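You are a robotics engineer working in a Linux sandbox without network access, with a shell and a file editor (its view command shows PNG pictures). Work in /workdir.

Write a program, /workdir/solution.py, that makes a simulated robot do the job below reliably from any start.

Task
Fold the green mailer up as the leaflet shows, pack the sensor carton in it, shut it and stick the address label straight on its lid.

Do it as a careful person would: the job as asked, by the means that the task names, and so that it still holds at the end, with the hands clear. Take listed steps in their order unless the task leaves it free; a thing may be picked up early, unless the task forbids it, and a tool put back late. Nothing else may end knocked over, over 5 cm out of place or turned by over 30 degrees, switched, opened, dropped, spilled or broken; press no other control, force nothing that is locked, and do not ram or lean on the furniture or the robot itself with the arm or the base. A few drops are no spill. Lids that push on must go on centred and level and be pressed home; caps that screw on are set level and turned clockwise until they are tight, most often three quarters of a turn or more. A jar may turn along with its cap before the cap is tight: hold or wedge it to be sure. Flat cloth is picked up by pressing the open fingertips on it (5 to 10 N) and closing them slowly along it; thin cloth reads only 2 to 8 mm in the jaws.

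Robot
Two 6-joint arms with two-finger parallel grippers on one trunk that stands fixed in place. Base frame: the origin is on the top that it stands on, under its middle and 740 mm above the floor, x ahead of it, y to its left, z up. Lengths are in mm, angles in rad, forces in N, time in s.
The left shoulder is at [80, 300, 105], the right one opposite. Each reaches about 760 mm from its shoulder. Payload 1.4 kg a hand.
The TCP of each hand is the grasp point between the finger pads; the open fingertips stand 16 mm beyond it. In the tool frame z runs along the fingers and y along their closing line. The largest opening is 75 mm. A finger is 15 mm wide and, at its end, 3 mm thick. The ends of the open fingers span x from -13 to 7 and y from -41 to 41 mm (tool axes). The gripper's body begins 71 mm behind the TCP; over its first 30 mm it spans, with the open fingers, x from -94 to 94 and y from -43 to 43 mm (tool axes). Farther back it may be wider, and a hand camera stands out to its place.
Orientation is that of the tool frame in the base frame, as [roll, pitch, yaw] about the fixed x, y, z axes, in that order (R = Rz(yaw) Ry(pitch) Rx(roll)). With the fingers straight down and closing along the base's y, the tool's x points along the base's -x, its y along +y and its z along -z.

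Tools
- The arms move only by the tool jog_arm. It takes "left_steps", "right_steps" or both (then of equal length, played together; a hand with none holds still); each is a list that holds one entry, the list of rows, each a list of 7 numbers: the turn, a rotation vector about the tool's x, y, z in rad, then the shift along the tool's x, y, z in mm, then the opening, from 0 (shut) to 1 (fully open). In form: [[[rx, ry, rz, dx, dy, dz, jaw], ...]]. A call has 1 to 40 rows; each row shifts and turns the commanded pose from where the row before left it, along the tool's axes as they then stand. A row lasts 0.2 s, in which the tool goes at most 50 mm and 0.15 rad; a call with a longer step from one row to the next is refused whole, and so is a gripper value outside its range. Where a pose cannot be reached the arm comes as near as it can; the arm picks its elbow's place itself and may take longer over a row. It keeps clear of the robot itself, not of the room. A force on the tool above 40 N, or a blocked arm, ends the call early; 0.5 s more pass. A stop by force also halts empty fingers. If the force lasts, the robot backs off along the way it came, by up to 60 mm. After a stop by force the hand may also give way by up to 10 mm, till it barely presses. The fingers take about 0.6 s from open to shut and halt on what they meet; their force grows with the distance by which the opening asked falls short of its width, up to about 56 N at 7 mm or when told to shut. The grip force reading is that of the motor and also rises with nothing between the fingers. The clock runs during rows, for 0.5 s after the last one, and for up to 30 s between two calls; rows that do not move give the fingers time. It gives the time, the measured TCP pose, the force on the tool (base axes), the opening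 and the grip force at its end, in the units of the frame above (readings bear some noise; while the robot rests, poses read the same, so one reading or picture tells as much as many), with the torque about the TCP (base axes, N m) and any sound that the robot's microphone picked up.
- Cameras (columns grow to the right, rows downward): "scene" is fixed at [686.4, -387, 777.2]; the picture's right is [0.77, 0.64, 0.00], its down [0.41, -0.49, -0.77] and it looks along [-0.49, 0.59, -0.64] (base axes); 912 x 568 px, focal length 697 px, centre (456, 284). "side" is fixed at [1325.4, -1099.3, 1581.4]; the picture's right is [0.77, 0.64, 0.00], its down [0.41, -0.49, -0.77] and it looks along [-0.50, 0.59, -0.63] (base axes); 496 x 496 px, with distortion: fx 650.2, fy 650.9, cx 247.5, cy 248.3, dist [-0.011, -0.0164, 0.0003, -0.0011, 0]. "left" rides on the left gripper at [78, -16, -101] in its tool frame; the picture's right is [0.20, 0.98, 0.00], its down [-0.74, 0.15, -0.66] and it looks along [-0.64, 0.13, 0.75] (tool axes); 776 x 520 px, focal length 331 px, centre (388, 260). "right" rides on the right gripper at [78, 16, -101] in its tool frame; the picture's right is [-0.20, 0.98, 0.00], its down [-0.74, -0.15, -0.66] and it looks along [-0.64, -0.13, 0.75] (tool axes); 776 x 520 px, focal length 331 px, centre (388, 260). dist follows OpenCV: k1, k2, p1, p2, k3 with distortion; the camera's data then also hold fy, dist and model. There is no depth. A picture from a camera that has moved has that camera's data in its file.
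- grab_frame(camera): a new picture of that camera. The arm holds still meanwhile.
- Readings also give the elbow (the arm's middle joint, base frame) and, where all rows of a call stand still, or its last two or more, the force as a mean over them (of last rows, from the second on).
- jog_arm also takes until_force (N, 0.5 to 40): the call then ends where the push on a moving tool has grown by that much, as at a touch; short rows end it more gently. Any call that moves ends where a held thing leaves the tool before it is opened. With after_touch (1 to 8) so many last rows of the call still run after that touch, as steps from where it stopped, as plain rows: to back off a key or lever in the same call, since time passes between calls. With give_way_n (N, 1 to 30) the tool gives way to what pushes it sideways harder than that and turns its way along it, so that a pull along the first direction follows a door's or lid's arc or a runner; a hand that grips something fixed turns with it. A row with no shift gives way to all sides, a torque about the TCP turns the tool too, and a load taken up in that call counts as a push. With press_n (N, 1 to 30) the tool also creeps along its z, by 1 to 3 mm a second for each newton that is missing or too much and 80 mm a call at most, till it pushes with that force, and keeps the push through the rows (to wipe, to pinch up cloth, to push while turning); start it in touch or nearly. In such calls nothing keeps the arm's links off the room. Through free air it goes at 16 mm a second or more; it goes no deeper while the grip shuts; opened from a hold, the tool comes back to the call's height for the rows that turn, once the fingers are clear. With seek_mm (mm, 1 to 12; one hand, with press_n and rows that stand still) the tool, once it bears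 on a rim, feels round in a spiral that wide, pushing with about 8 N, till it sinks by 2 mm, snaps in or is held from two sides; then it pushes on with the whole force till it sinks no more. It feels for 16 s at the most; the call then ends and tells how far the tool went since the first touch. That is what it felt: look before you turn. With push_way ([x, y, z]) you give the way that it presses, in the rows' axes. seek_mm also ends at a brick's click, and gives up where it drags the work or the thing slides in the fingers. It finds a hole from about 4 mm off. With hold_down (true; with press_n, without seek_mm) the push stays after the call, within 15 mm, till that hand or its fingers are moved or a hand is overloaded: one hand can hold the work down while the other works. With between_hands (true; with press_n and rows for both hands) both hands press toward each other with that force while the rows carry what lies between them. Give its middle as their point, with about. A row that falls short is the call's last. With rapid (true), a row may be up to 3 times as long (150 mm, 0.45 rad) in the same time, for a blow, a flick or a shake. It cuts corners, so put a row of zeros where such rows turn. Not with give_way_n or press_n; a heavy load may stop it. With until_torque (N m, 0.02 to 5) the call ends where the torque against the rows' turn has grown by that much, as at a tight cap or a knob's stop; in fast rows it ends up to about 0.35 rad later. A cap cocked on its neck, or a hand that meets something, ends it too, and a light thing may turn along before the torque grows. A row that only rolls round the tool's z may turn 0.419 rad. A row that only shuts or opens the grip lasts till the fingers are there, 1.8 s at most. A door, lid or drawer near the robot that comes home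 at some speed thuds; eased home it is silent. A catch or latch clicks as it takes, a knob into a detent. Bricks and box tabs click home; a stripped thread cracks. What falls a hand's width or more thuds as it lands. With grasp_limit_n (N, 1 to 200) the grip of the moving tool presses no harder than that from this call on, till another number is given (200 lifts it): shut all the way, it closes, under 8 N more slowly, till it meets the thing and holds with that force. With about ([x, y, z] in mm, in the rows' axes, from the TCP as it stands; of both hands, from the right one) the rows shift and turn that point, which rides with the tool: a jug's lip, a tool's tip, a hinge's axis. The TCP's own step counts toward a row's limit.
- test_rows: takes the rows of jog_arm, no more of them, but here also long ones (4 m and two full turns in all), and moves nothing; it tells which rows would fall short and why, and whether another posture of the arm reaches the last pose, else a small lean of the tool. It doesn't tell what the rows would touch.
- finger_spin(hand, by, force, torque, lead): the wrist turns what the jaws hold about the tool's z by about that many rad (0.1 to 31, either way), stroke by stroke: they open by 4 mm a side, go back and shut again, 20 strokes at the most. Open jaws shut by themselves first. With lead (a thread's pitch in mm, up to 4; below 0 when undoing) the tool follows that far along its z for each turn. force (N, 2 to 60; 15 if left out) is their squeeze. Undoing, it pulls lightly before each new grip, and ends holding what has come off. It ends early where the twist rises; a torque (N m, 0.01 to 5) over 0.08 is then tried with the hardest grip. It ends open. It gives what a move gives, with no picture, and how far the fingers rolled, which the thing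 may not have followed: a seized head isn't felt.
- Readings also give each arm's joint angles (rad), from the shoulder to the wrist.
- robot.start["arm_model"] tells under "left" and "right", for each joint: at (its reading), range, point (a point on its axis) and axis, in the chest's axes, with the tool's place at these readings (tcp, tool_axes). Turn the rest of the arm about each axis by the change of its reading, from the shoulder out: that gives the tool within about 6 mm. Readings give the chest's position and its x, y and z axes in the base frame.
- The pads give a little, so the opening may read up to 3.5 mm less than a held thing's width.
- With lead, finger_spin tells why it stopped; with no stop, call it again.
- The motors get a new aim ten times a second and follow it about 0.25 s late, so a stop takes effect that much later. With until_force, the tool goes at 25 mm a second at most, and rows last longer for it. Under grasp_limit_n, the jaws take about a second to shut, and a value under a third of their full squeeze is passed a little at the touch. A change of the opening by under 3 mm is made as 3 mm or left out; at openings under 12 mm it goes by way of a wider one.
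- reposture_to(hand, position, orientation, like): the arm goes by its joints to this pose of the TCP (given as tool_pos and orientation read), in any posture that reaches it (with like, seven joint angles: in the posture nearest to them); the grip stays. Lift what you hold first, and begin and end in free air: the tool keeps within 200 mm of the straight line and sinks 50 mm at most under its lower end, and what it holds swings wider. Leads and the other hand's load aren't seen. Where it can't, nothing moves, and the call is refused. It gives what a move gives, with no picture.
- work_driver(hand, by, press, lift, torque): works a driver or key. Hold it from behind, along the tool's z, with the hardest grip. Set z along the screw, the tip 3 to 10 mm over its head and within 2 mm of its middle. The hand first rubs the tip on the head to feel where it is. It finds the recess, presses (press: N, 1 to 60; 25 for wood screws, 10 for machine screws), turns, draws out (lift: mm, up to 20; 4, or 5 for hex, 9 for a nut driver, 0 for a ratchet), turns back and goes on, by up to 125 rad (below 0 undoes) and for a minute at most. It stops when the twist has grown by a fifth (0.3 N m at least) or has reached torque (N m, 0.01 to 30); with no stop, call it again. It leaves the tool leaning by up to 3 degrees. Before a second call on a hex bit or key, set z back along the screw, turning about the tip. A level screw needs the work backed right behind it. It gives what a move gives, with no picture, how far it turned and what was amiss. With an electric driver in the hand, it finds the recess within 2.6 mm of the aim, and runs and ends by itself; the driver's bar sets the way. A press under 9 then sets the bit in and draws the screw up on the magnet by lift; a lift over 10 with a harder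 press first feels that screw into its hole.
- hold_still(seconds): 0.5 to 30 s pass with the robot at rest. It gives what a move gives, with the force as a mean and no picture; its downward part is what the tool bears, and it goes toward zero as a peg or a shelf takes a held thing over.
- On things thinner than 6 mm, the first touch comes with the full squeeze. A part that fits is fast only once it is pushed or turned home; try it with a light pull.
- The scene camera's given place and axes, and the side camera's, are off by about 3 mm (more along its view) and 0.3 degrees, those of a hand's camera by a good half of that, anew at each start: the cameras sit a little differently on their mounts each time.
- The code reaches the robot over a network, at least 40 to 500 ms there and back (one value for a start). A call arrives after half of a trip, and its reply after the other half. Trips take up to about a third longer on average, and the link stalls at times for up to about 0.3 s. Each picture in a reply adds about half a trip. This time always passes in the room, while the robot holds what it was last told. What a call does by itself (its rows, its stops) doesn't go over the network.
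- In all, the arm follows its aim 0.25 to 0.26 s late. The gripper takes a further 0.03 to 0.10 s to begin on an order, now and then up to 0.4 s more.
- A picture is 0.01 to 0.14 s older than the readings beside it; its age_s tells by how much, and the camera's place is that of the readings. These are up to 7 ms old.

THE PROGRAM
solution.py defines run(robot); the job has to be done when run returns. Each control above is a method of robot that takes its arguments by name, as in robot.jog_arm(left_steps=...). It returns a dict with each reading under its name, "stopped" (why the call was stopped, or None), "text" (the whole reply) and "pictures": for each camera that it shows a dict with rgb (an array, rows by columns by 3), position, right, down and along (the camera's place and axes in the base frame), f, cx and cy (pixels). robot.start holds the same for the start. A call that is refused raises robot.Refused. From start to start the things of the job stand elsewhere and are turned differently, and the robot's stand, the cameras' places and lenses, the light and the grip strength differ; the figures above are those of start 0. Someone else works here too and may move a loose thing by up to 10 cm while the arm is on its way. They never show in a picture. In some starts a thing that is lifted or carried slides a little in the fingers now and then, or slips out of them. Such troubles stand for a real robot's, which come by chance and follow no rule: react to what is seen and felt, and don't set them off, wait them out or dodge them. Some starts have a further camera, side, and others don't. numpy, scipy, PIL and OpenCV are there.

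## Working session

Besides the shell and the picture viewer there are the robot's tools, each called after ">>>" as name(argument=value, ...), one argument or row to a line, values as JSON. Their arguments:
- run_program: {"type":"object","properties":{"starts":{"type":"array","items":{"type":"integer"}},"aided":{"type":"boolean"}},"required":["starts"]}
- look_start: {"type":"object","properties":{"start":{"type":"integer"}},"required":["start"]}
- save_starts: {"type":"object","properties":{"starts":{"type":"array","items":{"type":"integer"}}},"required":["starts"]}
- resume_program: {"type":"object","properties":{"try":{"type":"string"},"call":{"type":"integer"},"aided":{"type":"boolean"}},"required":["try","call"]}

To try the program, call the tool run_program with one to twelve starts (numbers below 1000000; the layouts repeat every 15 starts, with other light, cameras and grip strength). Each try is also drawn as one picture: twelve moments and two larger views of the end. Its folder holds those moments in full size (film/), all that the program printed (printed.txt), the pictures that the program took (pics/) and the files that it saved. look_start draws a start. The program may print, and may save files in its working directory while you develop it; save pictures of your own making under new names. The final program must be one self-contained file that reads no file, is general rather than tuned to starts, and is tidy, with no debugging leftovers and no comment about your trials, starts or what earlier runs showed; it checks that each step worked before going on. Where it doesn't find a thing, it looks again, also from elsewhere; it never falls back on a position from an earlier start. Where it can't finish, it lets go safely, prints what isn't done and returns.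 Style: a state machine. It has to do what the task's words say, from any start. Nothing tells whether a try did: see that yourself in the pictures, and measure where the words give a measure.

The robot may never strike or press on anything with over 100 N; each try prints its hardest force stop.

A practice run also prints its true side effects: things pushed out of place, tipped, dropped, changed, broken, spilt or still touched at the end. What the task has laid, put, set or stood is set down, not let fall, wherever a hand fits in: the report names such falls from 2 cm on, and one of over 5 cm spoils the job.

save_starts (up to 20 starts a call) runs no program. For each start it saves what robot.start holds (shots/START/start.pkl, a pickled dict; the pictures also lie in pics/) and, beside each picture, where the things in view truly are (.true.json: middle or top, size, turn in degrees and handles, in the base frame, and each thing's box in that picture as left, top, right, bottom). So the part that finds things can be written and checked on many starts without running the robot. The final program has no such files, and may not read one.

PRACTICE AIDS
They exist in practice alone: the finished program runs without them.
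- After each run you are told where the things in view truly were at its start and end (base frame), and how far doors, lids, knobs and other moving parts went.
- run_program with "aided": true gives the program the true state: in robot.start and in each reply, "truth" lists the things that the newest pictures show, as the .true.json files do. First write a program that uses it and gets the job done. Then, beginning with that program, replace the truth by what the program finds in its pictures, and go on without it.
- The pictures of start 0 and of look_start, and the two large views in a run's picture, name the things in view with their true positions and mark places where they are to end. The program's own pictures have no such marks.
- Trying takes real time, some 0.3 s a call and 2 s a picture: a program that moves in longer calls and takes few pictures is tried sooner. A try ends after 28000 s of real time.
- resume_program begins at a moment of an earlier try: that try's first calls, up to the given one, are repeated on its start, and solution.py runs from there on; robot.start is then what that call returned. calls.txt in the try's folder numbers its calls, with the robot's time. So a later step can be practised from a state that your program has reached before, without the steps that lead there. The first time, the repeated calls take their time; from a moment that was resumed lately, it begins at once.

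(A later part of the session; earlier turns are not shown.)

View /workdir/v/leaf.png

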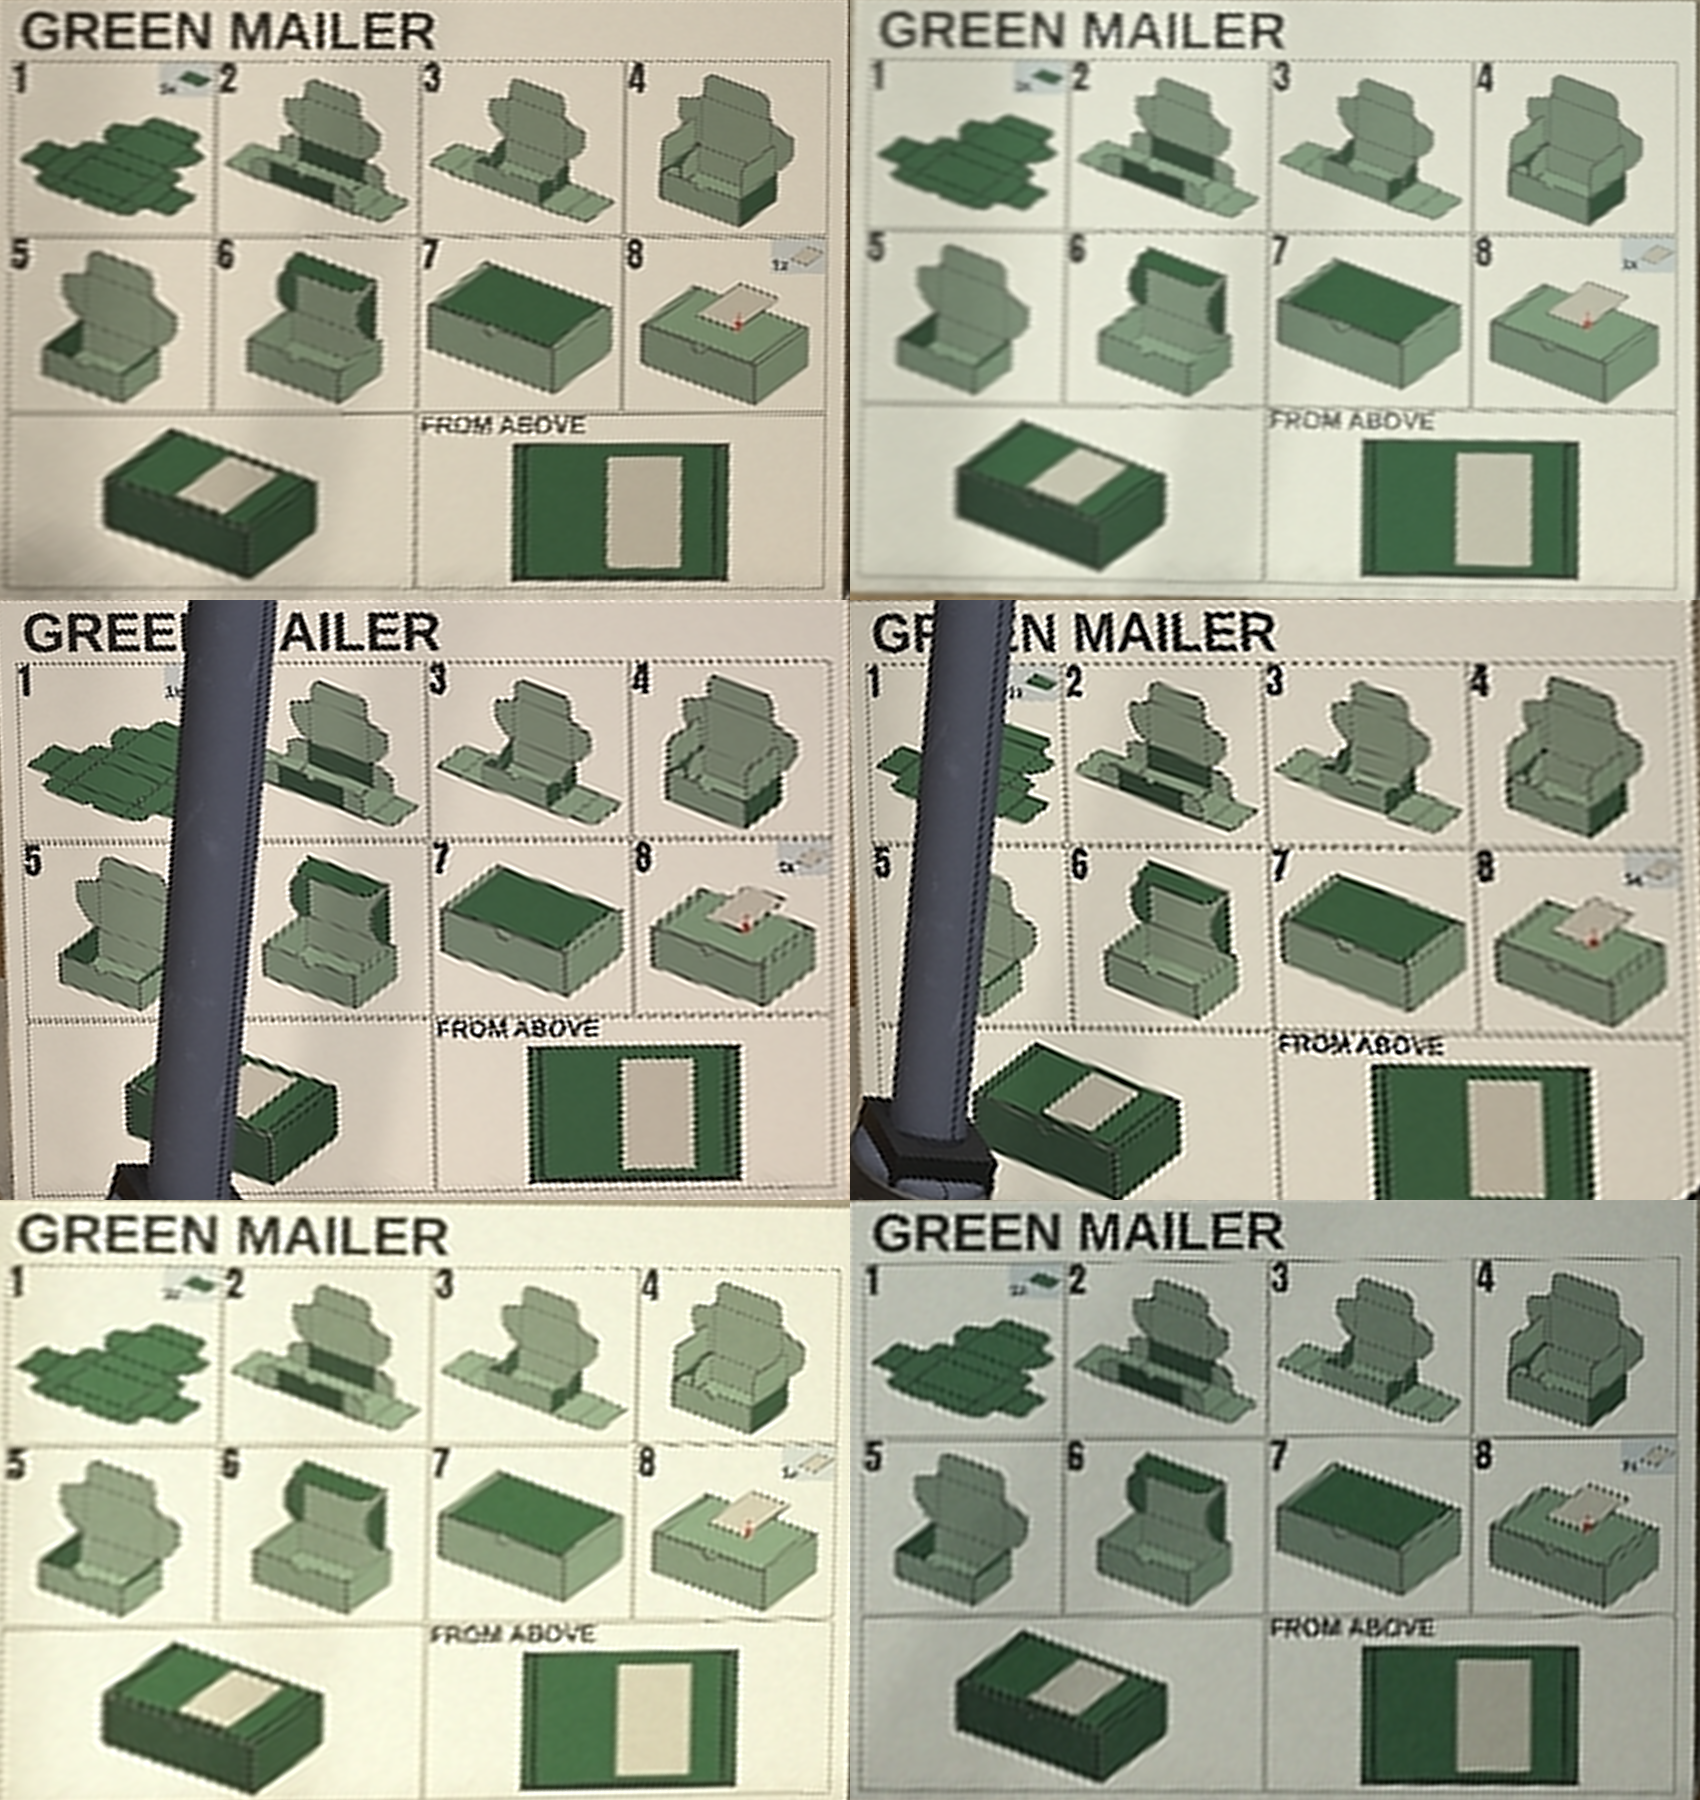

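```bash
cd /workdir; cat > v/rect2.py <<'E'
import cv2,numpy as np,pickle,json
def truth(s):
    T={}
    for c in ['scene','side','left','right']:
        for t in json.load(open(f'shots/{s}/pics/000_{c}.true.json'))['things']: T[t['name']]=t
    return T
def proj(p,P):
    d=P-p['position']; z=d@p['along']
    return np.stack([p['cx']+p['f']*(d@p['right'])/z,p['cy']+p['f']*(d@p['down'])/z],-1)
S=2.0
out=[]
for s in [12,0]:
    d=pickle.load(open(f'shots/{s}/start.pkl','rb')); T=truth(s); m=T['green mailer']
    a=np.radians(m['yaw']-90); c=np.array([m['centre'][0],m['centre'][1],3.])
    U=np.array([np.cos(a),np.sin(a),0]);V=np.array([-np.sin(a),np.cos(a),0])
    vv,uu=np.meshgrid(np.arange(-230,230,1/S),np.arange(-300,140,1/S))
    px=proj(d['pictures']['scene'],c+uu[...,None]*U+vv[...,None]*V).astype(np.float32)
    im=cv2.remap(d['pictures']['scene']['rgb'][...,::-1],px[...,0]-.5,px[...,1]-.5,cv2.INTER_CUBIC)
    for k in range(-300,140,50):
        cv2.putText(im,str(k),(0,int((k+300)*S)),0,.4,(0,255,255)); cv2.line(im,(0,int((k+300)*S)),(20,int((k+300)*S)),(0,255,255))
    for k in range(-200,230,50):
        cv2.putText(im,str(k),(int((k+230)*S),875),0,.4,(0,255,255)); cv2.line(im,(int((k+230)*S),860),(int((k+230)*S),880),(0,255,255))
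    out.append(im)
cv2.imwrite('v/flat.png',np.hstack(out))
acc={}
for s in range(15):
    T=truth(s); m=T['green mailer']
    f=T['green mailer right inner wall']['centre']; 
    a=np.radians(m['yaw']-90); c=np.array(m['centre'])
    R=np.array([[np.cos(a),np.sin(a),0],[-np.sin(a),np.cos(a),0],[0,0,1]])
    for n,t in T.items():
        if n.startswith('green mailer '):
            for k in ['centre','pivot','top']:
                if k in t: acc.setdefault((n,k),[]).append(R@(np.array(t[k])-c))
            if 'handles' in t: acc.setdefault((n,'h'),[]).append(R@(np.array(t['handles'][0])-c))
np.set_printoptions(precision=1,suppress=True)
for k,v in acc.items(): print(k,np.mean(v,0)[:2],len(v))
E
python3 v/rect2.py
```

```text
('green mailer inside', 'top') [-4.1 -0.1] 15
('green mailer front wall', 'centre') [85.3 -0.1] 15
('green mailer front wall', 'pivot') [56.3  0. ] 15
('green mailer left front ear', 'centre') [  84.2 -109.9] 15
('green mailer left front ear', 'pivot') [ 86.2 -85. ] 15
('green mailer left front ear', 'h') [  80.3 -129.4] 15
('green mailer right front ear', 'centre') [ 84.1 109.7] 15
('green mailer right front ear', 'pivot') [86.1 84.9] 15
('green mailer right front ear', 'h') [ 80.  129.4] 15
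('green mailer left outer wall', 'centre') [   0.  -117.5] 15
('green mailer left outer wall', 'pivot') [ -0.  -88.4] 15
('green mailer left wall top', 'centre') [   0. -150.] 13
('green mailer left wall top', 'pivot') [   0.1 -146.3] 13
('green mailer left inner wall', 'centre') [   0.1 -181.7] 11
('green mailer left inner wall', 'pivot') [   0.2 -153.2] 11
('green mailer left inner wall', 'h') [   0.3 -202.5] 11
('green mailer right outer wall', 'centre') [  0.  117.6] 15
('green mailer right outer wall', 'pivot') [-0.  88.2] 15
('green mailer back wall', 'centre') [-85.8  -0.2] 15
('green mailer back wall', 'pivot') [-56.4  -0. ] 15
('green mailer left back ear', 'centre') [ -84.2 -110. ] 15
('green mailer left back ear', 'pivot') [-86.2 -85.1] 15
('green mailer left back ear', 'h') [ -80.3 -129.6] 15
('green mailer right wall top', 'centre') [ -0.1 149.9] 15
('green mailer right wall top', 'pivot') [ -0.3 146.2] 15
('green mailer right inner wall', 'centre') [ -0.2 181.6] 15
('green mailer right inner wall', 'pivot') [ -0.2 153.1] 15
('green mailer right inner wall', 'h') [ -0.4 202.3] 15
('green mailer right back ear', 'centre') [-84.3 109.7] 15
('green mailer right back ear', 'pivot') [-86.3  84.8] 15
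('green mailer right back ear', 'h') [-80.5 129.1] 15
('green mailer right lid wing', 'centre') [-171.1   98.3] 4
('green mailer right lid wing', 'pivot') [-168.1   76.7] 4
('green mailer right lid wing', 'h') [-182.7  117.6] 4
('green mailer lid', 'centre') [-170.    -0.7] 2
('green mailer lid', 'pivot') [-115.    -0.4] 2
```

View /workdir/v/flat.png

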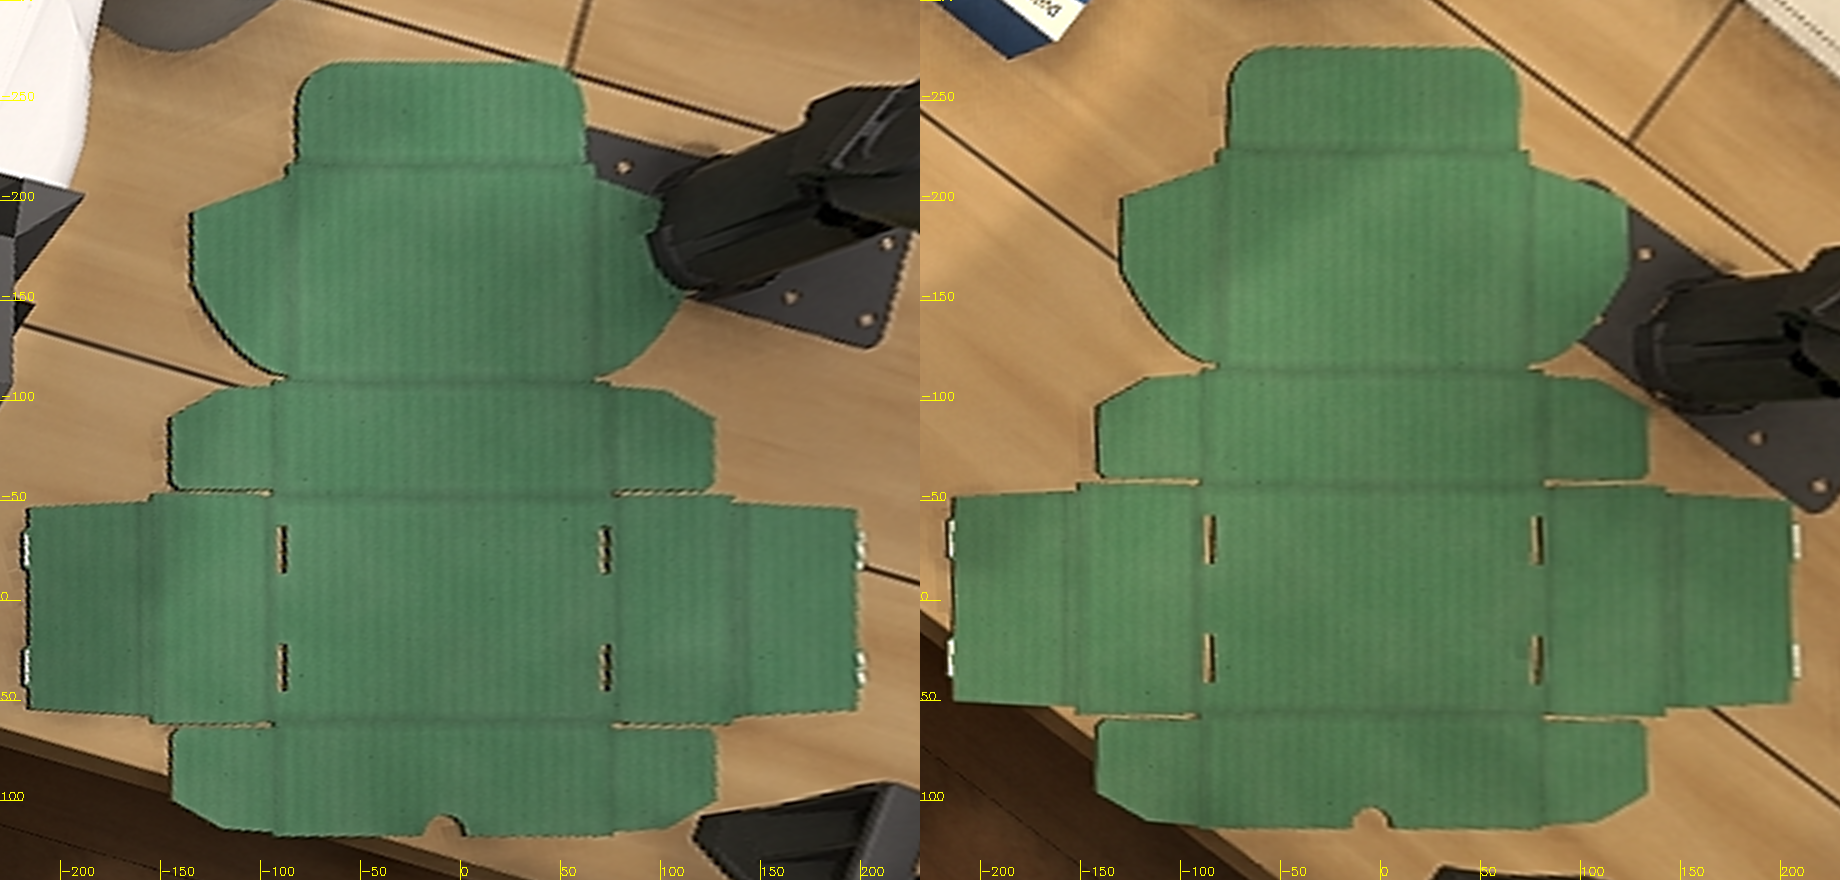

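```bash
cd /workdir; cat > solution.py <<'E'
import os,sys,time,pickle,numpy as np
from scipy.spatial.transform import Rotation as Rot
def pose(r,h):
    return np.array(r[h+'_tool_pos']),Rot.from_euler('xyz',r[h+'_orientation']).as_matrix()
def run(robot):
    print(os.getcwd(),os.listdir('.'),os.path.exists('/workdir/shots'),sys.path[:3], os.cpu_count())
    print([k for k in dir(robot) if not k.startswith('_')])
    def show(r,tag):
        print(tag,r['t'],r['left_tool_pos'],r['left_orientation'],r['left_contact_force'],r['left_finger_gap'],r['stopped'],list(r['pictures']))
    t0=time.time()
    r=robot.jog_arm(left_steps=[[[0,0,0,0,0,0,0]]*3]); show(r,'still'); print(r['text']); print(r.keys())
    for i in range(3):
        r=robot.jog_arm(left_steps=[[[0,0,0,0,0,0,0]]*1]); show(r,'still')
    r=robot.jog_arm(left_steps=[[[0,0,0,0,0,-25,0]]*4]); show(r,'up100')
    r=robot.jog_arm(left_steps=[[[0,0,0,25,0,0,0]]*4]); show(r,'back100')
    print(time.time()-t0)
    g=robot.grab_frame(camera='left'); print(g.keys(), g['text']); print(g.get('truth'))
    print(time.time()-t0)
    for i in range(5):
        r=robot.jog_arm(left_steps=[[[0,0,0,1,0,0,0]]*1]); show(r,'x1')
    for i in range(5):
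        r=robot.jog_arm(left_steps=[[[0,0,0,0,1,0,0]]*1]); show(r,'y1')
    for i in range(5):
        r=robot.jog_arm(left_steps=[[[0,0,0,0,0,1,0]]*1]); show(r,'z1')
    for i in range(5):
        r=robot.jog_arm(left_steps=[[[0,0,0,0,0,-1,0]]*1]); show(r,'z-1')
    r=robot.hold_still(seconds=2); show(r,'hold')
    print(robot.test_rows(left_steps=[[[0,0,0,-600,0,0,0]]])['text'])
    print(time.time()-t0)
E
```

```text
(no output)
```

>>> run_program(
  starts=[0],
  aided=true,
)

```text
start 0: the program ran to its end; ended at 28 s after 29 calls; force stops 0; side effects: none; picture: runs/002_start0/film.png
truly, at the start (base frame, mm): green mailer middle [261.0, 243.0, 2.0], turned 127.0 degrees; sensor carton middle [125.0, -120.0, 16.0], turned 89.0 degrees; green mailer inside top [258.0, 241.0, 3.0], turned 127.0 degrees; address label middle [138.0, 550.0, 75.0], turned 89.0 degrees; green mailer front wall middle [330.0, 294.0, 2.0], turned to 0.0 degrees (shut 90.0, open 0.0); green mailer left front ear middle [395.0, 206.0, 2.0], turned to -0.0 degrees (shut 90.0, open 0.0); green mailer right front ear middle [263.0, 382.0, 2.0], turned to -0.0 degrees (shut 90.0, open 0.0); green mailer left outer wall middle [332.0, 149.0, 2.0], turned to -0.0 degrees (shut 90.0, open 0.0); green mailer left wall top middle [351.0, 123.0, 2.0], turned to 0.0 degrees (shut 90.0, open 0.0); green mailer left inner wall middle [370.0, 98.0, 2.0], turned to 0.0 degrees (shut 90.0, open 0.0); green mailer right outer wall middle [191.0, 338.0, 2.0], turned to -0.0 degrees (shut 90.0, open 0.0); green mailer back wall middle [193.0, 192.0, 2.0], turned to -0.0 degrees (shut 90.0, open 0.0); green mailer left back ear middle [260.0, 105.0, 2.0], turned to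 0.0 degrees (shut 90.0, open 0.0); green mailer right wall top middle [172.0, 363.0, 2.0], turned to 0.0 degrees (shut 90.0, open 0.0); green mailer right inner wall middle [153.0, 389.0, 2.0], turned to 0.0 degrees (shut 90.0, open 0.0); green mailer right back ear middle [128.0, 281.0, 2.0], turned to 0.0 degrees (shut 90.0, open 0.0)
truly, at the end (base frame, mm): green mailer middle [261.0, 243.0, 2.0], turned 127.0 degrees; sensor carton middle [125.0, -120.0, 16.0], turned 89.0 degrees; green mailer inside top [258.0, 241.0, 3.0], turned 127.0 degrees; address label middle [138.0, 550.0, 75.0], turned 89.0 degrees; green mailer front wall middle [330.0, 294.0, 2.0], turned to 0.0 degrees (shut 90.0, open 0.0); green mailer right front ear middle [263.0, 382.0, 2.0], turned to -0.0 degrees (shut 90.0, open 0.0); green mailer right outer wall middle [191.0, 338.0, 2.0], turned to -0.0 degrees (shut 90.0, open 0.0); green mailer right wall top middle [172.0, 363.0, 2.0], turned to 0.0 degrees (shut 90.0, open 0.0); green mailer left front ear middle [395.0, 206.0, 2.0], turned to -0.0 degrees (shut 90.0, open 0.0); green mailer back wall middle [193.0, 192.0, 2.0], turned to -0.0 degrees (shut 90.0, open 0.0); green mailer left outer wall middle [332.0, 149.0, 2.0], turned to -0.0 degrees (shut 90.0, open 0.0); green mailer right back ear middle [128.0, 281.0, 2.0], turned to 0.0 degrees (shut 90.0, open 0.0); green mailer right inner wall middle [153.0, 389.0, 2.0], turned to 0.0 degrees (shut 90.0, open 0.0); green mailer left wall top middle [351.0, 123.0, 2.0], turned to 0.0 degrees (shut 90.0, open 0.0); green mailer left back ear middle [260.0, 105.0, 2.0], turned to 0.0 degrees (shut 90.0, open 0.0); green mailer left inner wall middle [370.0, 98.0, 2.0],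 turned to 0.0 degrees (shut 90.0, open 0.0)
truly, parts that move: green mailer front wall turns from 90 (shut) to 0 (open) degrees: 0 at the start, 0 to 0 on the way, 0 at the end; green mailer left front ear turns from 90 (shut) to 0 (open) degrees: -0 at the start, -0 to -0 on the way, -0 at the end; green mailer right front ear turns from 90 (shut) to 0 (open) degrees: -0 at the start, -0 to -0 on the way, -0 at the end; green mailer left outer wall turns from 90 (shut) to 0 (open) degrees: -0 at the start, -0 to -0 on the way, -0 at the end; green mailer left wall top turns from 90 (shut) to 0 (open) degrees: 0 at the start, 0 to 0 on the way, 0 at the end; green mailer left inner wall turns from 90 (shut) to 0 (open) degrees: 0 at the start, 0 to 0 on the way, 0 at the end; green mailer right outer wall turns from 90 (shut) to 0 (open) degrees: -0 at the start, -0 to -0 on the way, -0 at the end; green mailer back wall turns from 90 (shut) to 0 (open) degrees: -0 at the start, -0 to -0 on the way, -0 at the end
axis': [-0.8, -0.6, 0.0], 'pivot': [349.0, 126.0, 2.0], 'now': 0.0, 'shut_open': [90.0, 0.0]}, {'name': 'green mailer left back ear', 'centre': [260.0, 105.0, 2.0], 'handles': [[275.0, 92.0, 2.0]], 'moves': 'turns', 'axis': [-0.8, -0.6, 0.0], 'pivot': [243.0, 124.0, 2.0], 'now': 0.0, 'shut_open': [90.0, 0.0]}, {'name': 'green mailer left inner wall', 'centre': [370.0, 98.0, 2.0], 'handles': [[383.0, 81.0, 2.0]], 'moves': 'turns', 'axis': [-0.8, -0.6, 0.0], 'pivot': [353.0, 121.0, 2.0], 'now': 0.0, 'shut_open': [90.0, 0.0]}]
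5.1295530796051025
x1 8.2 [296.4, 296.3, 150.7] [-3.136, -0.012, 3.14] [-0.3, 0.6, -1.1] 0.0 None []
x1 9.1 [295.9, 296.6, 150.4] [-3.136, -0.014, 3.142] [0.1, 1.1, -0.2] 0.0 None []
x1 10.0 [294.1, 297.2, 150.1] [-3.136, -0.014, -3.14] [-0.6, 0.0, -0.4] 0.0 None []
x1 10.8 [293.7, 296.7, 150.7] [-3.136, -0.01, -3.142] [0.7, -0.1, 0.7] 0.0 None []
x1 11.7 [292.0, 296.7, 150.8] [-3.136, -0.012, -3.142] [1.0, -0.3, 0.2] 0.0 None []
y1 12.6 [291.8, 297.0, 150.8] [-3.136, -0.012, -3.142] [-0.1, 0.1, -0.1] 0.0 None []
y1 13.5 [291.7, 297.7, 151.0] [-3.136, -0.012, -3.142] [0.4, -0.8, 0.5] 0.0 None []
y1 14.4 [291.9, 298.7, 150.9] [-3.136, -0.012, -3.142] [0.1, -0.8, 0.3] 0.0 None []
y1 15.3 [292.0, 299.5, 150.9] [-3.136, -0.012, -3.142] [1.1, 0.5, -0.5] 0.0 None []
y1 16.1 [291.7, 300.0, 151.1] [-3.136, -0.012, -3.142] [0.1, -0.6, -0.7] 0.0 None []
z1 17.0 [291.6, 300.8, 150.5] [-3.136, -0.012, -3.142] [-0.2, -0.1, -0.8] 0.0 None []
z1 17.9 [291.5, 301.0, 149.3] [-3.136, -0.014, 3.141] [-0.1, -0.5, -0.1] 0.0 None []
z1 18.8 [291.0, 300.6, 148.6] [-3.136, -0.016, 3.14] [-1.4, -0.4, -0.6] 0.0 None []
z1 19.7 [291.5, 300.9, 148.2] [-3.136, -0.012, -3.141] [1.1, 0.3, -0.3] 0.0 None []
z1 20.6 [291.0, 300.2, 146.0] [-3.136, -0.016, 3.138] [0.2, -0.7, 1.1] 0.0 None []
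z-1 21.5 [290.7, 301.4, 146.5] [-3.136, -0.016, 3.14] [0.6, -0.8, -0.5] 0.0 None []
z-1 22.4 [290.8, 301.3, 147.0] [-3.136, -0.016, 3.14] [0.3, -0.3, -0.2] 0.0 None []
z-1 23.2 [290.5, 301.1, 146.9] [-3.136, -0.018, 3.14] [-0.2, -0.2, 0.2] 0.0 None []
z-1 24.1 [290.6, 301.2, 148.4] [-3.136, -0.016, 3.14] [0.5, -0.7, -1.0] 0.0 None []
z-1 25.0 [291.1, 301.4, 148.7] [-3.136, -0.014, 3.14] [-0.1, -0.9, -0.3] 0.0 None []
hold 27.7 [291.1, 301.4, 148.8] [-3.136, -0.014, 3.14] [-0.9, -0.2, -0.4] 0.0 None []
left hand would fall short: row 1 (row 1: joint 4 at its end (1 is at the shoulder); short by 491.0 mm and 0.0 rad; no clear posture reaches the last pose from here)
17.427871227264404
```

```bash
cd /workdir; ls -R runs/002_start0 | head -40; cut -c1-400 runs/002_start0/printed.txt | head -60; head runs/002_start0/calls.txt
```

```text
runs/002_start0:
calls.txt
film
film.png
pics
printed.txt
solution.py

runs/002_start0/film:
00_0s.png
01_6s.png
02_6s.png
03_11s.png
04_11s.png
05_16s.png
06_16s.png
07_21s.png
08_21s.png
09_28s.png
10_28s.png
11_28s.png

runs/002_start0/pics:
000_left.json
000_left.png
000_right.json
000_right.png
000_scene.json
000_scene.png
000_side.json
000_side.png
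008_left.json
008_left.png
['Refused', 'start']
still 1.7 [396.2, 296.4, 117.0] [-3.137, -0.016, 3.14] [-0.2, -0.1, -0.2] 0.0 None []
t: 1.7
left_tool_pos: [396.2, 296.4, 117.0]
left_orientation: [-3.137, -0.016, 3.14]
left_contact_force: [-0.2, -0.1, -0.2]
left_mean force: [0.06, 0.05, -0.12]
left_ft_torque: [0.04, 0.01, -0.03]
left_finger_gap: 0.0
left_gripper_force: 43.3
left_joint angles: [0.007, 0.438, 0.0, 1.323, 1.396, 1.566, 0.005]
left_elbow: [192.2, 299.1, 344.0]
right_tool_pos: [395.8, -296.8, 122.4]
right_orientation: [3.138, -0.028, 3.142]
right_contact_force: [0.4, 0.3, -0.5]
right_mean force: [0.07, 0.04, 0.05]
right_ft_torque: [0.03, 0.0, -0.02]
right_finger_gap: 75.0
right_gripper_force: 0.0
right_joint angles: [0.007, 0.452, 0.0, 1.286, 1.433, 1.567, 0.007]
right_elbow: [195.1, -299.0, 342.8]
left joints allow a turn about the tool's z of: [2.094, -2.094]
chest position: [-0.0, -0.0, 104.9]
chest axes: [[1.0, 0.0, 0.0], [0.0, 1.0, 0.0], [0.0, 0.0, 1.0]]
dict_keys(['stopped', 'text', 't', 'left_tool_pos', 'left_orientation', 'left_contact_force', 'left_mean force', 'left_ft_torque', 'left_finger_gap', 'left_gripper_force', 'left_joint angles', 'left_elbow', 'right_tool_pos', 'right_orientation', 'right_contact_force', 'right_mean force', 'right_ft_torque', 'right_finger_gap', 'right_gripper_force', 'right_joint angles', 'right_elbow', "left joints
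still 2.6 [396.2, 296.4, 117.0] [-3.137, -0.017, 3.14] [-0.3, -0.4, 0.5] 0.0 None []
still 3.5 [396.2, 296.4, 117.0] [-3.137, -0.017, 3.14] [-0.5, -0.3, -0.7] 0.0 None []
still 4.3 [396.2, 296.4, 117.0] [-3.137, -0.017, 3.14] [0.3, -0.3, -0.3] 0.0 None []
up100 5.5 [395.5, 297.2, 151.2] [-3.136, -0.009, 3.142] [0.7, -0.3, 0.5] 0.0 None []
back100 7.0 [297.0, 296.1, 149.9] [-3.136, -0.014, 3.14] [2.0, 0.2, 0.5] 0.0 None []
4.204683542251587
dict_keys(['stopped', 'text', 'taken', 'truth', 'pictures']) taken
[{'name': 'green mailer', 'centre': [261.0, 243.0, 2.0], 'size': [176.0, 113.0, 3.0], 'yaw': 127.0, 'tilt': 0, 'foot_top_z': [0.0, 3.0]}, {'name': 'sensor carton', 'centre': [125.0, -120.0, 16.0], 'size': [115.0, 56.0, 32.0], 'yaw': 89.0, 'tilt': 0, 'foot_top_z': [0.0, 32.0]}, {'name': 'green mailer inside', 'top': [258.0, 241.0, 3.0], 'size': [132.0, 86.0], 'yaw': 127.0}, {'name': 'address label'
5.1295530796051025
x1 8.2 [296.4, 296.3, 150.7] [-3.136, -0.012, 3.14] [-0.3, 0.6, -1.1] 0.0 None []
x1 9.1 [295.9, 296.6, 150.4] [-3.136, -0.014, 3.142] [0.1, 1.1, -0.2] 0.0 None []
x1 10.0 [294.1, 297.2, 150.1] [-3.136, -0.014, -3.14] [-0.6, 0.0, -0.4] 0.0 None []
x1 10.8 [293.7, 296.7, 150.7] [-3.136, -0.01, -3.142] [0.7, -0.1, 0.7] 0.0 None []
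x1 11.7 [292.0, 296.7, 150.8] [-3.136, -0.012, -3.142] [1.0, -0.3, 0.2] 0.0 None []
y1 12.6 [291.8, 297.0, 150.8] [-3.136, -0.012, -3.142] [-0.1, 0.1, -0.1] 0.0 None []
y1 13.5 [291.7, 297.7, 151.0] [-3.136, -0.012, -3.142] [0.4, -0.8, 0.5] 0.0 None []
y1 14.4 [291.9, 298.7, 150.9] [-3.136, -0.012, -3.142] [0.1, -0.8, 0.3] 0.0 None []
y1 15.3 [292.0, 299.5, 150.9] [-3.136, -0.012, -3.142] [1.1, 0.5, -0.5] 0.0 None []
y1 16.1 [291.7, 300.0, 151.1] [-3.136, -0.012, -3.142] [0.1, -0.6, -0.7] 0.0 None []
z1 17.0 [291.6, 300.8, 150.5] [-3.136, -0.012, -3.142] [-0.2, -0.1, -0.8] 0.0 None []
z1 17.9 [291.5, 301.0, 149.3] [-3.136, -0.014, 3.141] [-0.1, -0.5, -0.1] 0.0 None []
z1 18.8 [291.0, 300.6, 148.6] [-3.136, -0.016, 3.14] [-1.4, -0.4, -0.6] 0.0 None []
z1 19.7 [291.5, 300.9, 148.2] [-3.136, -0.012, -3.141] [1.1, 0.3, -0.3] 0.0 None []
z1 20.6 [291.0, 300.2, 146.0] [-3.136, -0.016, 3.138] [0.2, -0.7, 1.1] 0.0 None []
z-1 21.5 [290.7, 301.4, 146.5] [-3.136, -0.016, 3.14] [0.6, -0.8, -0.5] 0.0 None []
z-1 22.4 [290.8, 301.3, 147.0] [-3.136, -0.016, 3.14] [0.3, -0.3, -0.2] 0.0 None []
z-1 23.2 [290.5, 301.1, 146.9] [-3.136, -0.018, 3.14] [-0.2, -0.2, 0.2] 0.0 None []
z-1 24.1 [290.6, 301.2, 148.4] [-3.136, -0.016, 3.14] [0.5, -0.7, -1.0] 0.0 None []
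z-1 25.0 [291.1, 301.4, 148.7] [-3.136, -0.014, 3.14] [-0.1, -0.9, -0.3] 0.0 None []
hold 27.7 [291.1, 301.4, 148.8] [-3.136, -0.014, 3.14] [-0.9, -0.2, -0.4] 0.0 None []
left hand would fall short: row 1 (row 1: joint 4 at its end (1 is at the shoulder); short by 491.0 mm and 0.0 rad; no clear posture reaches the last pose from here)
17.427871227264404
1 1.7 s jog_arm
2 2.6 s jog_arm
3 3.5 s jog_arm
4 4.3 s jog_arm
5 5.5 s jog_arm
6 7.0 s jog_arm
7 7.2 s grab_frame
8 8.2 s jog_arm
9 9.1 s jog_arm
10 10.0 s jog_arm
```

```bash
cd /workdir; mkdir -p dev; python3 -c "
import pkgutil; print([m.name for m in pkgutil.iter_modules() if 'site-packages' in str(m.module_finder.path)])
import cv2,scipy,numpy; print(cv2.__version__,scipy.__version__,numpy.__version__)"; which gcc cc g++
cat > dev/lib.py <<'E'
import numpy as np, pickle, time, cv2
from scipy.spatial.transform import Rotation as Rot
np.set_printoptions(precision=1,suppress=True,linewidth=200)
def rotv(v): return cv2.Rodrigues(np.asarray(v,float))[0]
def logv(R): return Rot.from_matrix(R).as_rotvec()
def unit(v): v=np.asarray(v,float); return v/np.linalg.norm(v)
def Rx(d): return rotv([np.radians(d),0,0])
def Ry(d): return rotv([0,np.radians(d),0])
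def Rz(d): return rotv([0,0,np.radians(d)])
def TF(p=(0,0,0),R=np.eye(3)):
    T=np.eye(4);T[:3,:3]=R;T[:3,3]=p;return T
def inv(T): return TF(-T[:3,:3].T@T[:3,3],T[:3,:3].T)
def app(T,P): return np.asarray(P,float)@T[:3,:3].T+T[:3,3]
def aim(z,x):
    z=unit(z); x=np.asarray(x,float); x=unit(x-z*(x@z)); return np.column_stack([x,np.cross(z,x),z])
def pose(r,h): return TF(r[h+'_tool_pos'],Rot.from_euler('xyz',r[h+'_orientation']).as_matrix())
IDX=[0,1,3,4,5,6]
class Kin:
    def __init__(s,start,h):
        m=start['arm_model'][h]; c=np.array(start['chest position'])
        s.at=np.array(m['at'])[IDX]; s.lim=np.array(m['range'])[IDX]
        s.pt=np.array(m['point'])[IDX]+c; s.ax=np.array([unit(a) for a in np.array(m['axis'])[IDX]])
        u,_,vt=np.linalg.svd(np.array(m['tool_axes']).T)
        s.T0=TF(np.array(m['tcp'])+c,u@vt)
    def chain(s,q):
        T=np.eye(4);P=[];A=[];L=[]
        for p,a,d in zip(s.pt,s.ax,q-s.at):
            P.append(app(T,p));A.append(T[:3,:3]@a)
            R=rotv(a*d);T=T@TF(p-R@p,R);L.append(T)
        return T@s.T0,np.array(P),np.array(A),L
    def fk(s,q): return s.chain(q)[0]
    def jac(s,q):
        T,P,A,_=s.chain(q)
        return T,np.vstack([np.cross(A,T[:3,3]-P).T,A.T])
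    def ik(s,T,q=None,n=40):
        q=(s.at if q is None else q).copy(); w=np.array([1,1,1,200,200,200.])
        for i in range(n):
            C,J=s.jac(q); e=np.r_[T[:3,3]-C[:3,3],logv(T[:3,:3]@C[:3,:3].T)]*w
            if np.abs(e).max()<.02: break
            J=J*w[:,None]; d=np.linalg.solve(J.T@J+4*np.eye(6),J.T@e)
            q+=d/max(1,np.abs(d).max()/.4)
            q=np.clip(q,s.lim[:,0]-.5,s.lim[:,1]+.5)
        m=np.minimum(q-s.lim[:,0],s.lim[:,1]-q).min()
        return q,(m if np.abs(e).max()<1 else -9)
def interp(A,B,t): return TF(A[:3,3]*(1-t)+B[:3,3]*t,A[:3,:3]@rotv(t*logv(A[:3,:3].T@B[:3,:3])))
class Bot:
    def __init__(s,robot,start0=None):
        s.robot=robot; s.r=robot.start; st=start0 or robot.start
        s.kin={h:Kin(st,h) for h in ('left','right')}
        s.cmd={h:pose(s.r,h) for h in s.kin}; s.jaw={h:min(1,s.r[h+'_finger_gap']/75) for h in s.kin}
        s.log=[]; s.truth={}
    def T(s,h): return pose(s.r,h)
    def q(s,h): return np.array(s.r[h+'_joint angles'])[IDX]
    def F(s,h): return np.array(s.r[h+'_contact_force'])
    def sync(s,h): s.cmd[h]=s.T(h)
    def note(s,r):
        for t in r.get('truth') or []: s.truth[t['name'].replace('green mailer','').strip()]=t
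    def play(s,paths,**kw):
        """paths: hand -> list of (T,jaw), one a row"""
        n=max(len(p) for p in paths.values())
        for i in range(0,n,40):
            a={}
            for h,p in paths.items():
                rows=[]
                for T,j in (p+[p[-1]]*(n-len(p)))[i:i+40]:
                    D=inv(s.cmd[h])@T; rows.append([*map(float,logv(D[:3,:3])),*map(float,D[:3,3]),float(j)]); s.cmd[h]=T; s.jaw[h]=j
                a[h+'_steps']=[rows]
            s.r=s.robot.jog_arm(**a,**kw); s.note(s.r)
            if s.r['stopped']:
                print('STOP',s.r['stopped'])
                for h in paths: s.sync(h)
                break
        return s.r
    def rows(s,h,way,v=30,w=.14,jaw=None):
        A=s.cmd[h];out=[];j=s.jaw[h] if jaw is None else jaw
        for B in way:
            n=int(max(1,np.ceil(np.linalg.norm(B[:3,3]-A[:3,3])/v),np.ceil(np.linalg.norm(logv(A[:3,:3].T@B[:3,:3]))/w)))
            out+=[(interp(A,B,(i+1)/n),j) for i in range(n)];A=B
        return out
    def go(s,h,*way,v=30,w=.14,jaw=None,**kw): return s.play({h:s.rows(h,way,v,w,jaw)},**kw)
    def by(s,h,d,**kw): return s.go(h,TF(d)@s.cmd[h],**kw)
    def jrows(s,h,T,jaw=None):
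        k=s.kin[h];q0,_=k.ik(s.cmd[h],s.q(h));q1,m=k.ik(T,q0)
        if m<0: print('UNREACH',h,q1,m)
        return s.rows(h,[k.fk(q0+(q1-q0)*t) for t in np.linspace(0,1,int(np.abs(q1-q0).max()/.1)+2)[1:-1]]+[T],45,.145,jaw)
    def jgo(s,h,T,jaw=None): return s.play({h:s.jrows(h,T,jaw)})
    def show(s,h,tag=''):
        T=s.T(h);E=s.cmd[h]
        print(f"{tag} t={s.r['t']} {h[0]} p={T[:3,3]} cmd-p={E[:3,3]-T[:3,3]} dR={np.degrees(logv(E[:3,:3]@T[:3,:3].T))} F={s.F(h)} gap={s.r[h+'_finger_gap']}",flush=True)
    def snap(s,c,tag=''):
        g=s.robot.grab_frame(camera=c); s.note(g); p=g['pictures'][c]
        s.log.append(dict(tag=tag,cam=c,pic=p,r={k:v for k,v in s.r.items() if k not in('pictures','text')},truth=g.get('truth'),cmd={h:T.copy() for h,T in s.cmd.items()}))
        return p
    def save(s): pickle.dump(s.log,open('log.pkl','wb'))
    def ang(s,tag=''):
        ab=lambda n:''.join(w[0] for w in n.split()).upper()
        print(tag,' '.join(f"{ab(n)}={t['now']:.0f}" for n,t in s.truth.items() if 'now' in t and abs(t['now'])>.5),'| base',s.truth['']['centre'],s.truth['']['yaw'],s.truth['']['tilt'],flush=True)
    def box(s):
        t=s.truth['']; return TF([t['centre'][0],t['centre'][1],0],Rz(t['yaw']-90))
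def down(yaw): return Rz(yaw)@np.diag([-1.,1,-1])
E
cat > dev/t1.py <<'E'
from lib import *
st=pickle.load(open('/workdir/shots/0/start.pkl','rb'))
k=Kin(st,'left')
print(np.round(k.fk(k.at),3), pose(st,'left'))
for tilt in [-30,-15,0,15,30,45,60]:
    print('tilt',tilt)
    for roll in [0,90]:
      row=[]
      for r in [120,160,200,250,300,350,400,450,500,550]:
        ok=[z for z in range(10,420,10) if k.ik(TF([60+r,300,z],Ry(-tilt)@down(roll)))[1]>0.01]
        row.append(f'{r}:{min(ok)}-{max(ok)}' if ok else f'{r}:-')
      print('  ',roll,' '.join(row))
E
cd dev; time python3 t1.py
```

```text
['OpenGL', 'PIL', 'absl', 'etils', 'fsspec', 'glfw', 'importlib_resources', 'mujoco', 'numpy', 'scipy', 'typing_extensions', 'zipp']
4.12.0 1.16.1 2.3.5
[[ -1.    0.   -0.  396. ]
 [  0.    1.   -0.  296.6]
 [  0.   -0.   -1.  116.8]
 [  0.    0.    0.    1. ]] [[ -1.   -0.   -0.  396.1]
 [ -0.    1.   -0.  296.5]
 [  0.   -0.   -1.  117. ]
 [  0.    0.    0.    1. ]]
tilt -30
   0 120:10-100 160:10-90 200:10-80 250:10-50 300:10-10 350:- 400:- 450:- 500:- 550:-
   90 120:10-80 160:10-70 200:10-70 250:10-50 300:10-20 350:- 400:- 450:- 500:- 550:-
tilt -15
   0 120:10-120 160:10-130 200:10-120 250:10-110 300:10-90 350:10-50 400:- 450:- 500:- 550:-
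   90 120:10-100 160:10-110 200:10-120 250:10-110 300:10-100 350:10-70 400:10-30 450:- 500:- 550:-
tilt 0
   0 120:10-150 160:10-160 200:10-170 250:10-170 300:10-160 350:10-140 400:10-100 450:10-40 500:- 550:-
   90 120:10-130 160:10-150 200:10-160 250:10-170 300:10-170 350:10-160 400:10-140 450:10-100 500:10-30 550:-
tilt 15
   0 120:10-190 160:10-210 200:10-220 250:10-230 300:10-230 350:10-220 400:10-200 450:10-160 500:10-90 550:-
   90 120:10-170 160:10-200 200:10-220 250:10-240 300:10-240 350:10-240 400:10-230 450:10-200 500:10-160 550:10-80
tilt 30
   0 120:10-240 160:10-260 200:10-280 250:10-300 300:10-300 350:10-290 400:10-280 450:10-250 500:10-200 550:10-130
   90 120:10-190 160:10-250 200:10-280 250:10-310 300:10-320 350:10-320 400:10-310 450:10-290 500:10-260 550:10-200
tilt 45
   0 120:30-300 160:10-330 200:10-350 250:10-370 300:10-370 350:10-370 400:10-350 450:10-330 500:10-290 550:10-240
   90 120:10-110 160:20-300 200:20-360 250:10-390 300:10-400 350:10-400 400:10-390 450:10-370 500:10-340 550:10-300
tilt 60
   0 120:140-380 160:90-410 200:40-410 250:30-410 300:10-410 350:10-410 400:10-410 450:10-400 500:10-370 550:10-330
   90 120:10-60 160:50-290 200:70-410 250:70-410 300:30-410 350:10-410 400:10-410 450:10-410 500:10-410 550:10-380which: no gcc in (/usr/local/sbin:/usr/local/bin:/usr/sbin:/usr/bin:/sbin:/bin)
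which: no cc in (/usr/local/sbin:/usr/local/bin:/usr/sbin:/usr/bin:/sbin:/bin)
which: no g++ in (/usr/local/sbin:/usr/local/bin:/usr/sbin:/usr/bin:/sbin:/bin)

real	0m30.128s
user	0m30.156s
sys	0m0.088s
```

```bash
cd /workdir; cat > solution.py <<'E'
import sys; sys.path.insert(0,'/workdir/dev')
import exp
def run(robot): exp.run(robot)
E
cat > dev/exp.py <<'E'
from lib import *
def run(robot):
    b=Bot(robot); L,R='left','right'
    # left hand views of the blank
    for i,(p,Rm) in enumerate([((360,260,140),down(0)),((300,220,150),down(0)),((250,200,150),down(-40)),((220,260,150),down(-90)),((230,240,150),down(60)),((200,300,150),down(100)),
        ((200,150,150),down(-130)),((330,200,60),down(30)),((250,150,60),down(-60)),((180,280,60),down(90)),((200,120,60),down(-150))]):
        b.jgo(L,TF(p,Rm)); b.show(L,str(i)); b.snap(L,'cal')
    b.by(L,(0,0,90))
    b.jgo(L,TF((330,120,130),down(0)))
    for i,(p,Rm) in enumerate([((300,-130,130),Rx(40)@down(90)),((300,-130,100),Rx(30)@down(90))]):
        b.jgo(R,TF(p,Rm)); b.show(R,str(i)); b.snap(R,'grip')
    b.jgo(L,TF((330,120,130),down(0)),jaw=0); b.snap(R,'grip');b.snap(L,'shut')
    b.jgo(L,TF((330,100,130),down(-90)),jaw=1); b.snap(R,'grip')
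    b.jgo(L,TF((330,100,130),down(-90)),jaw=0); b.snap(R,'grip')
    b.snap('scene','grip')
    b.save()
E
```

```text
(no output)
```

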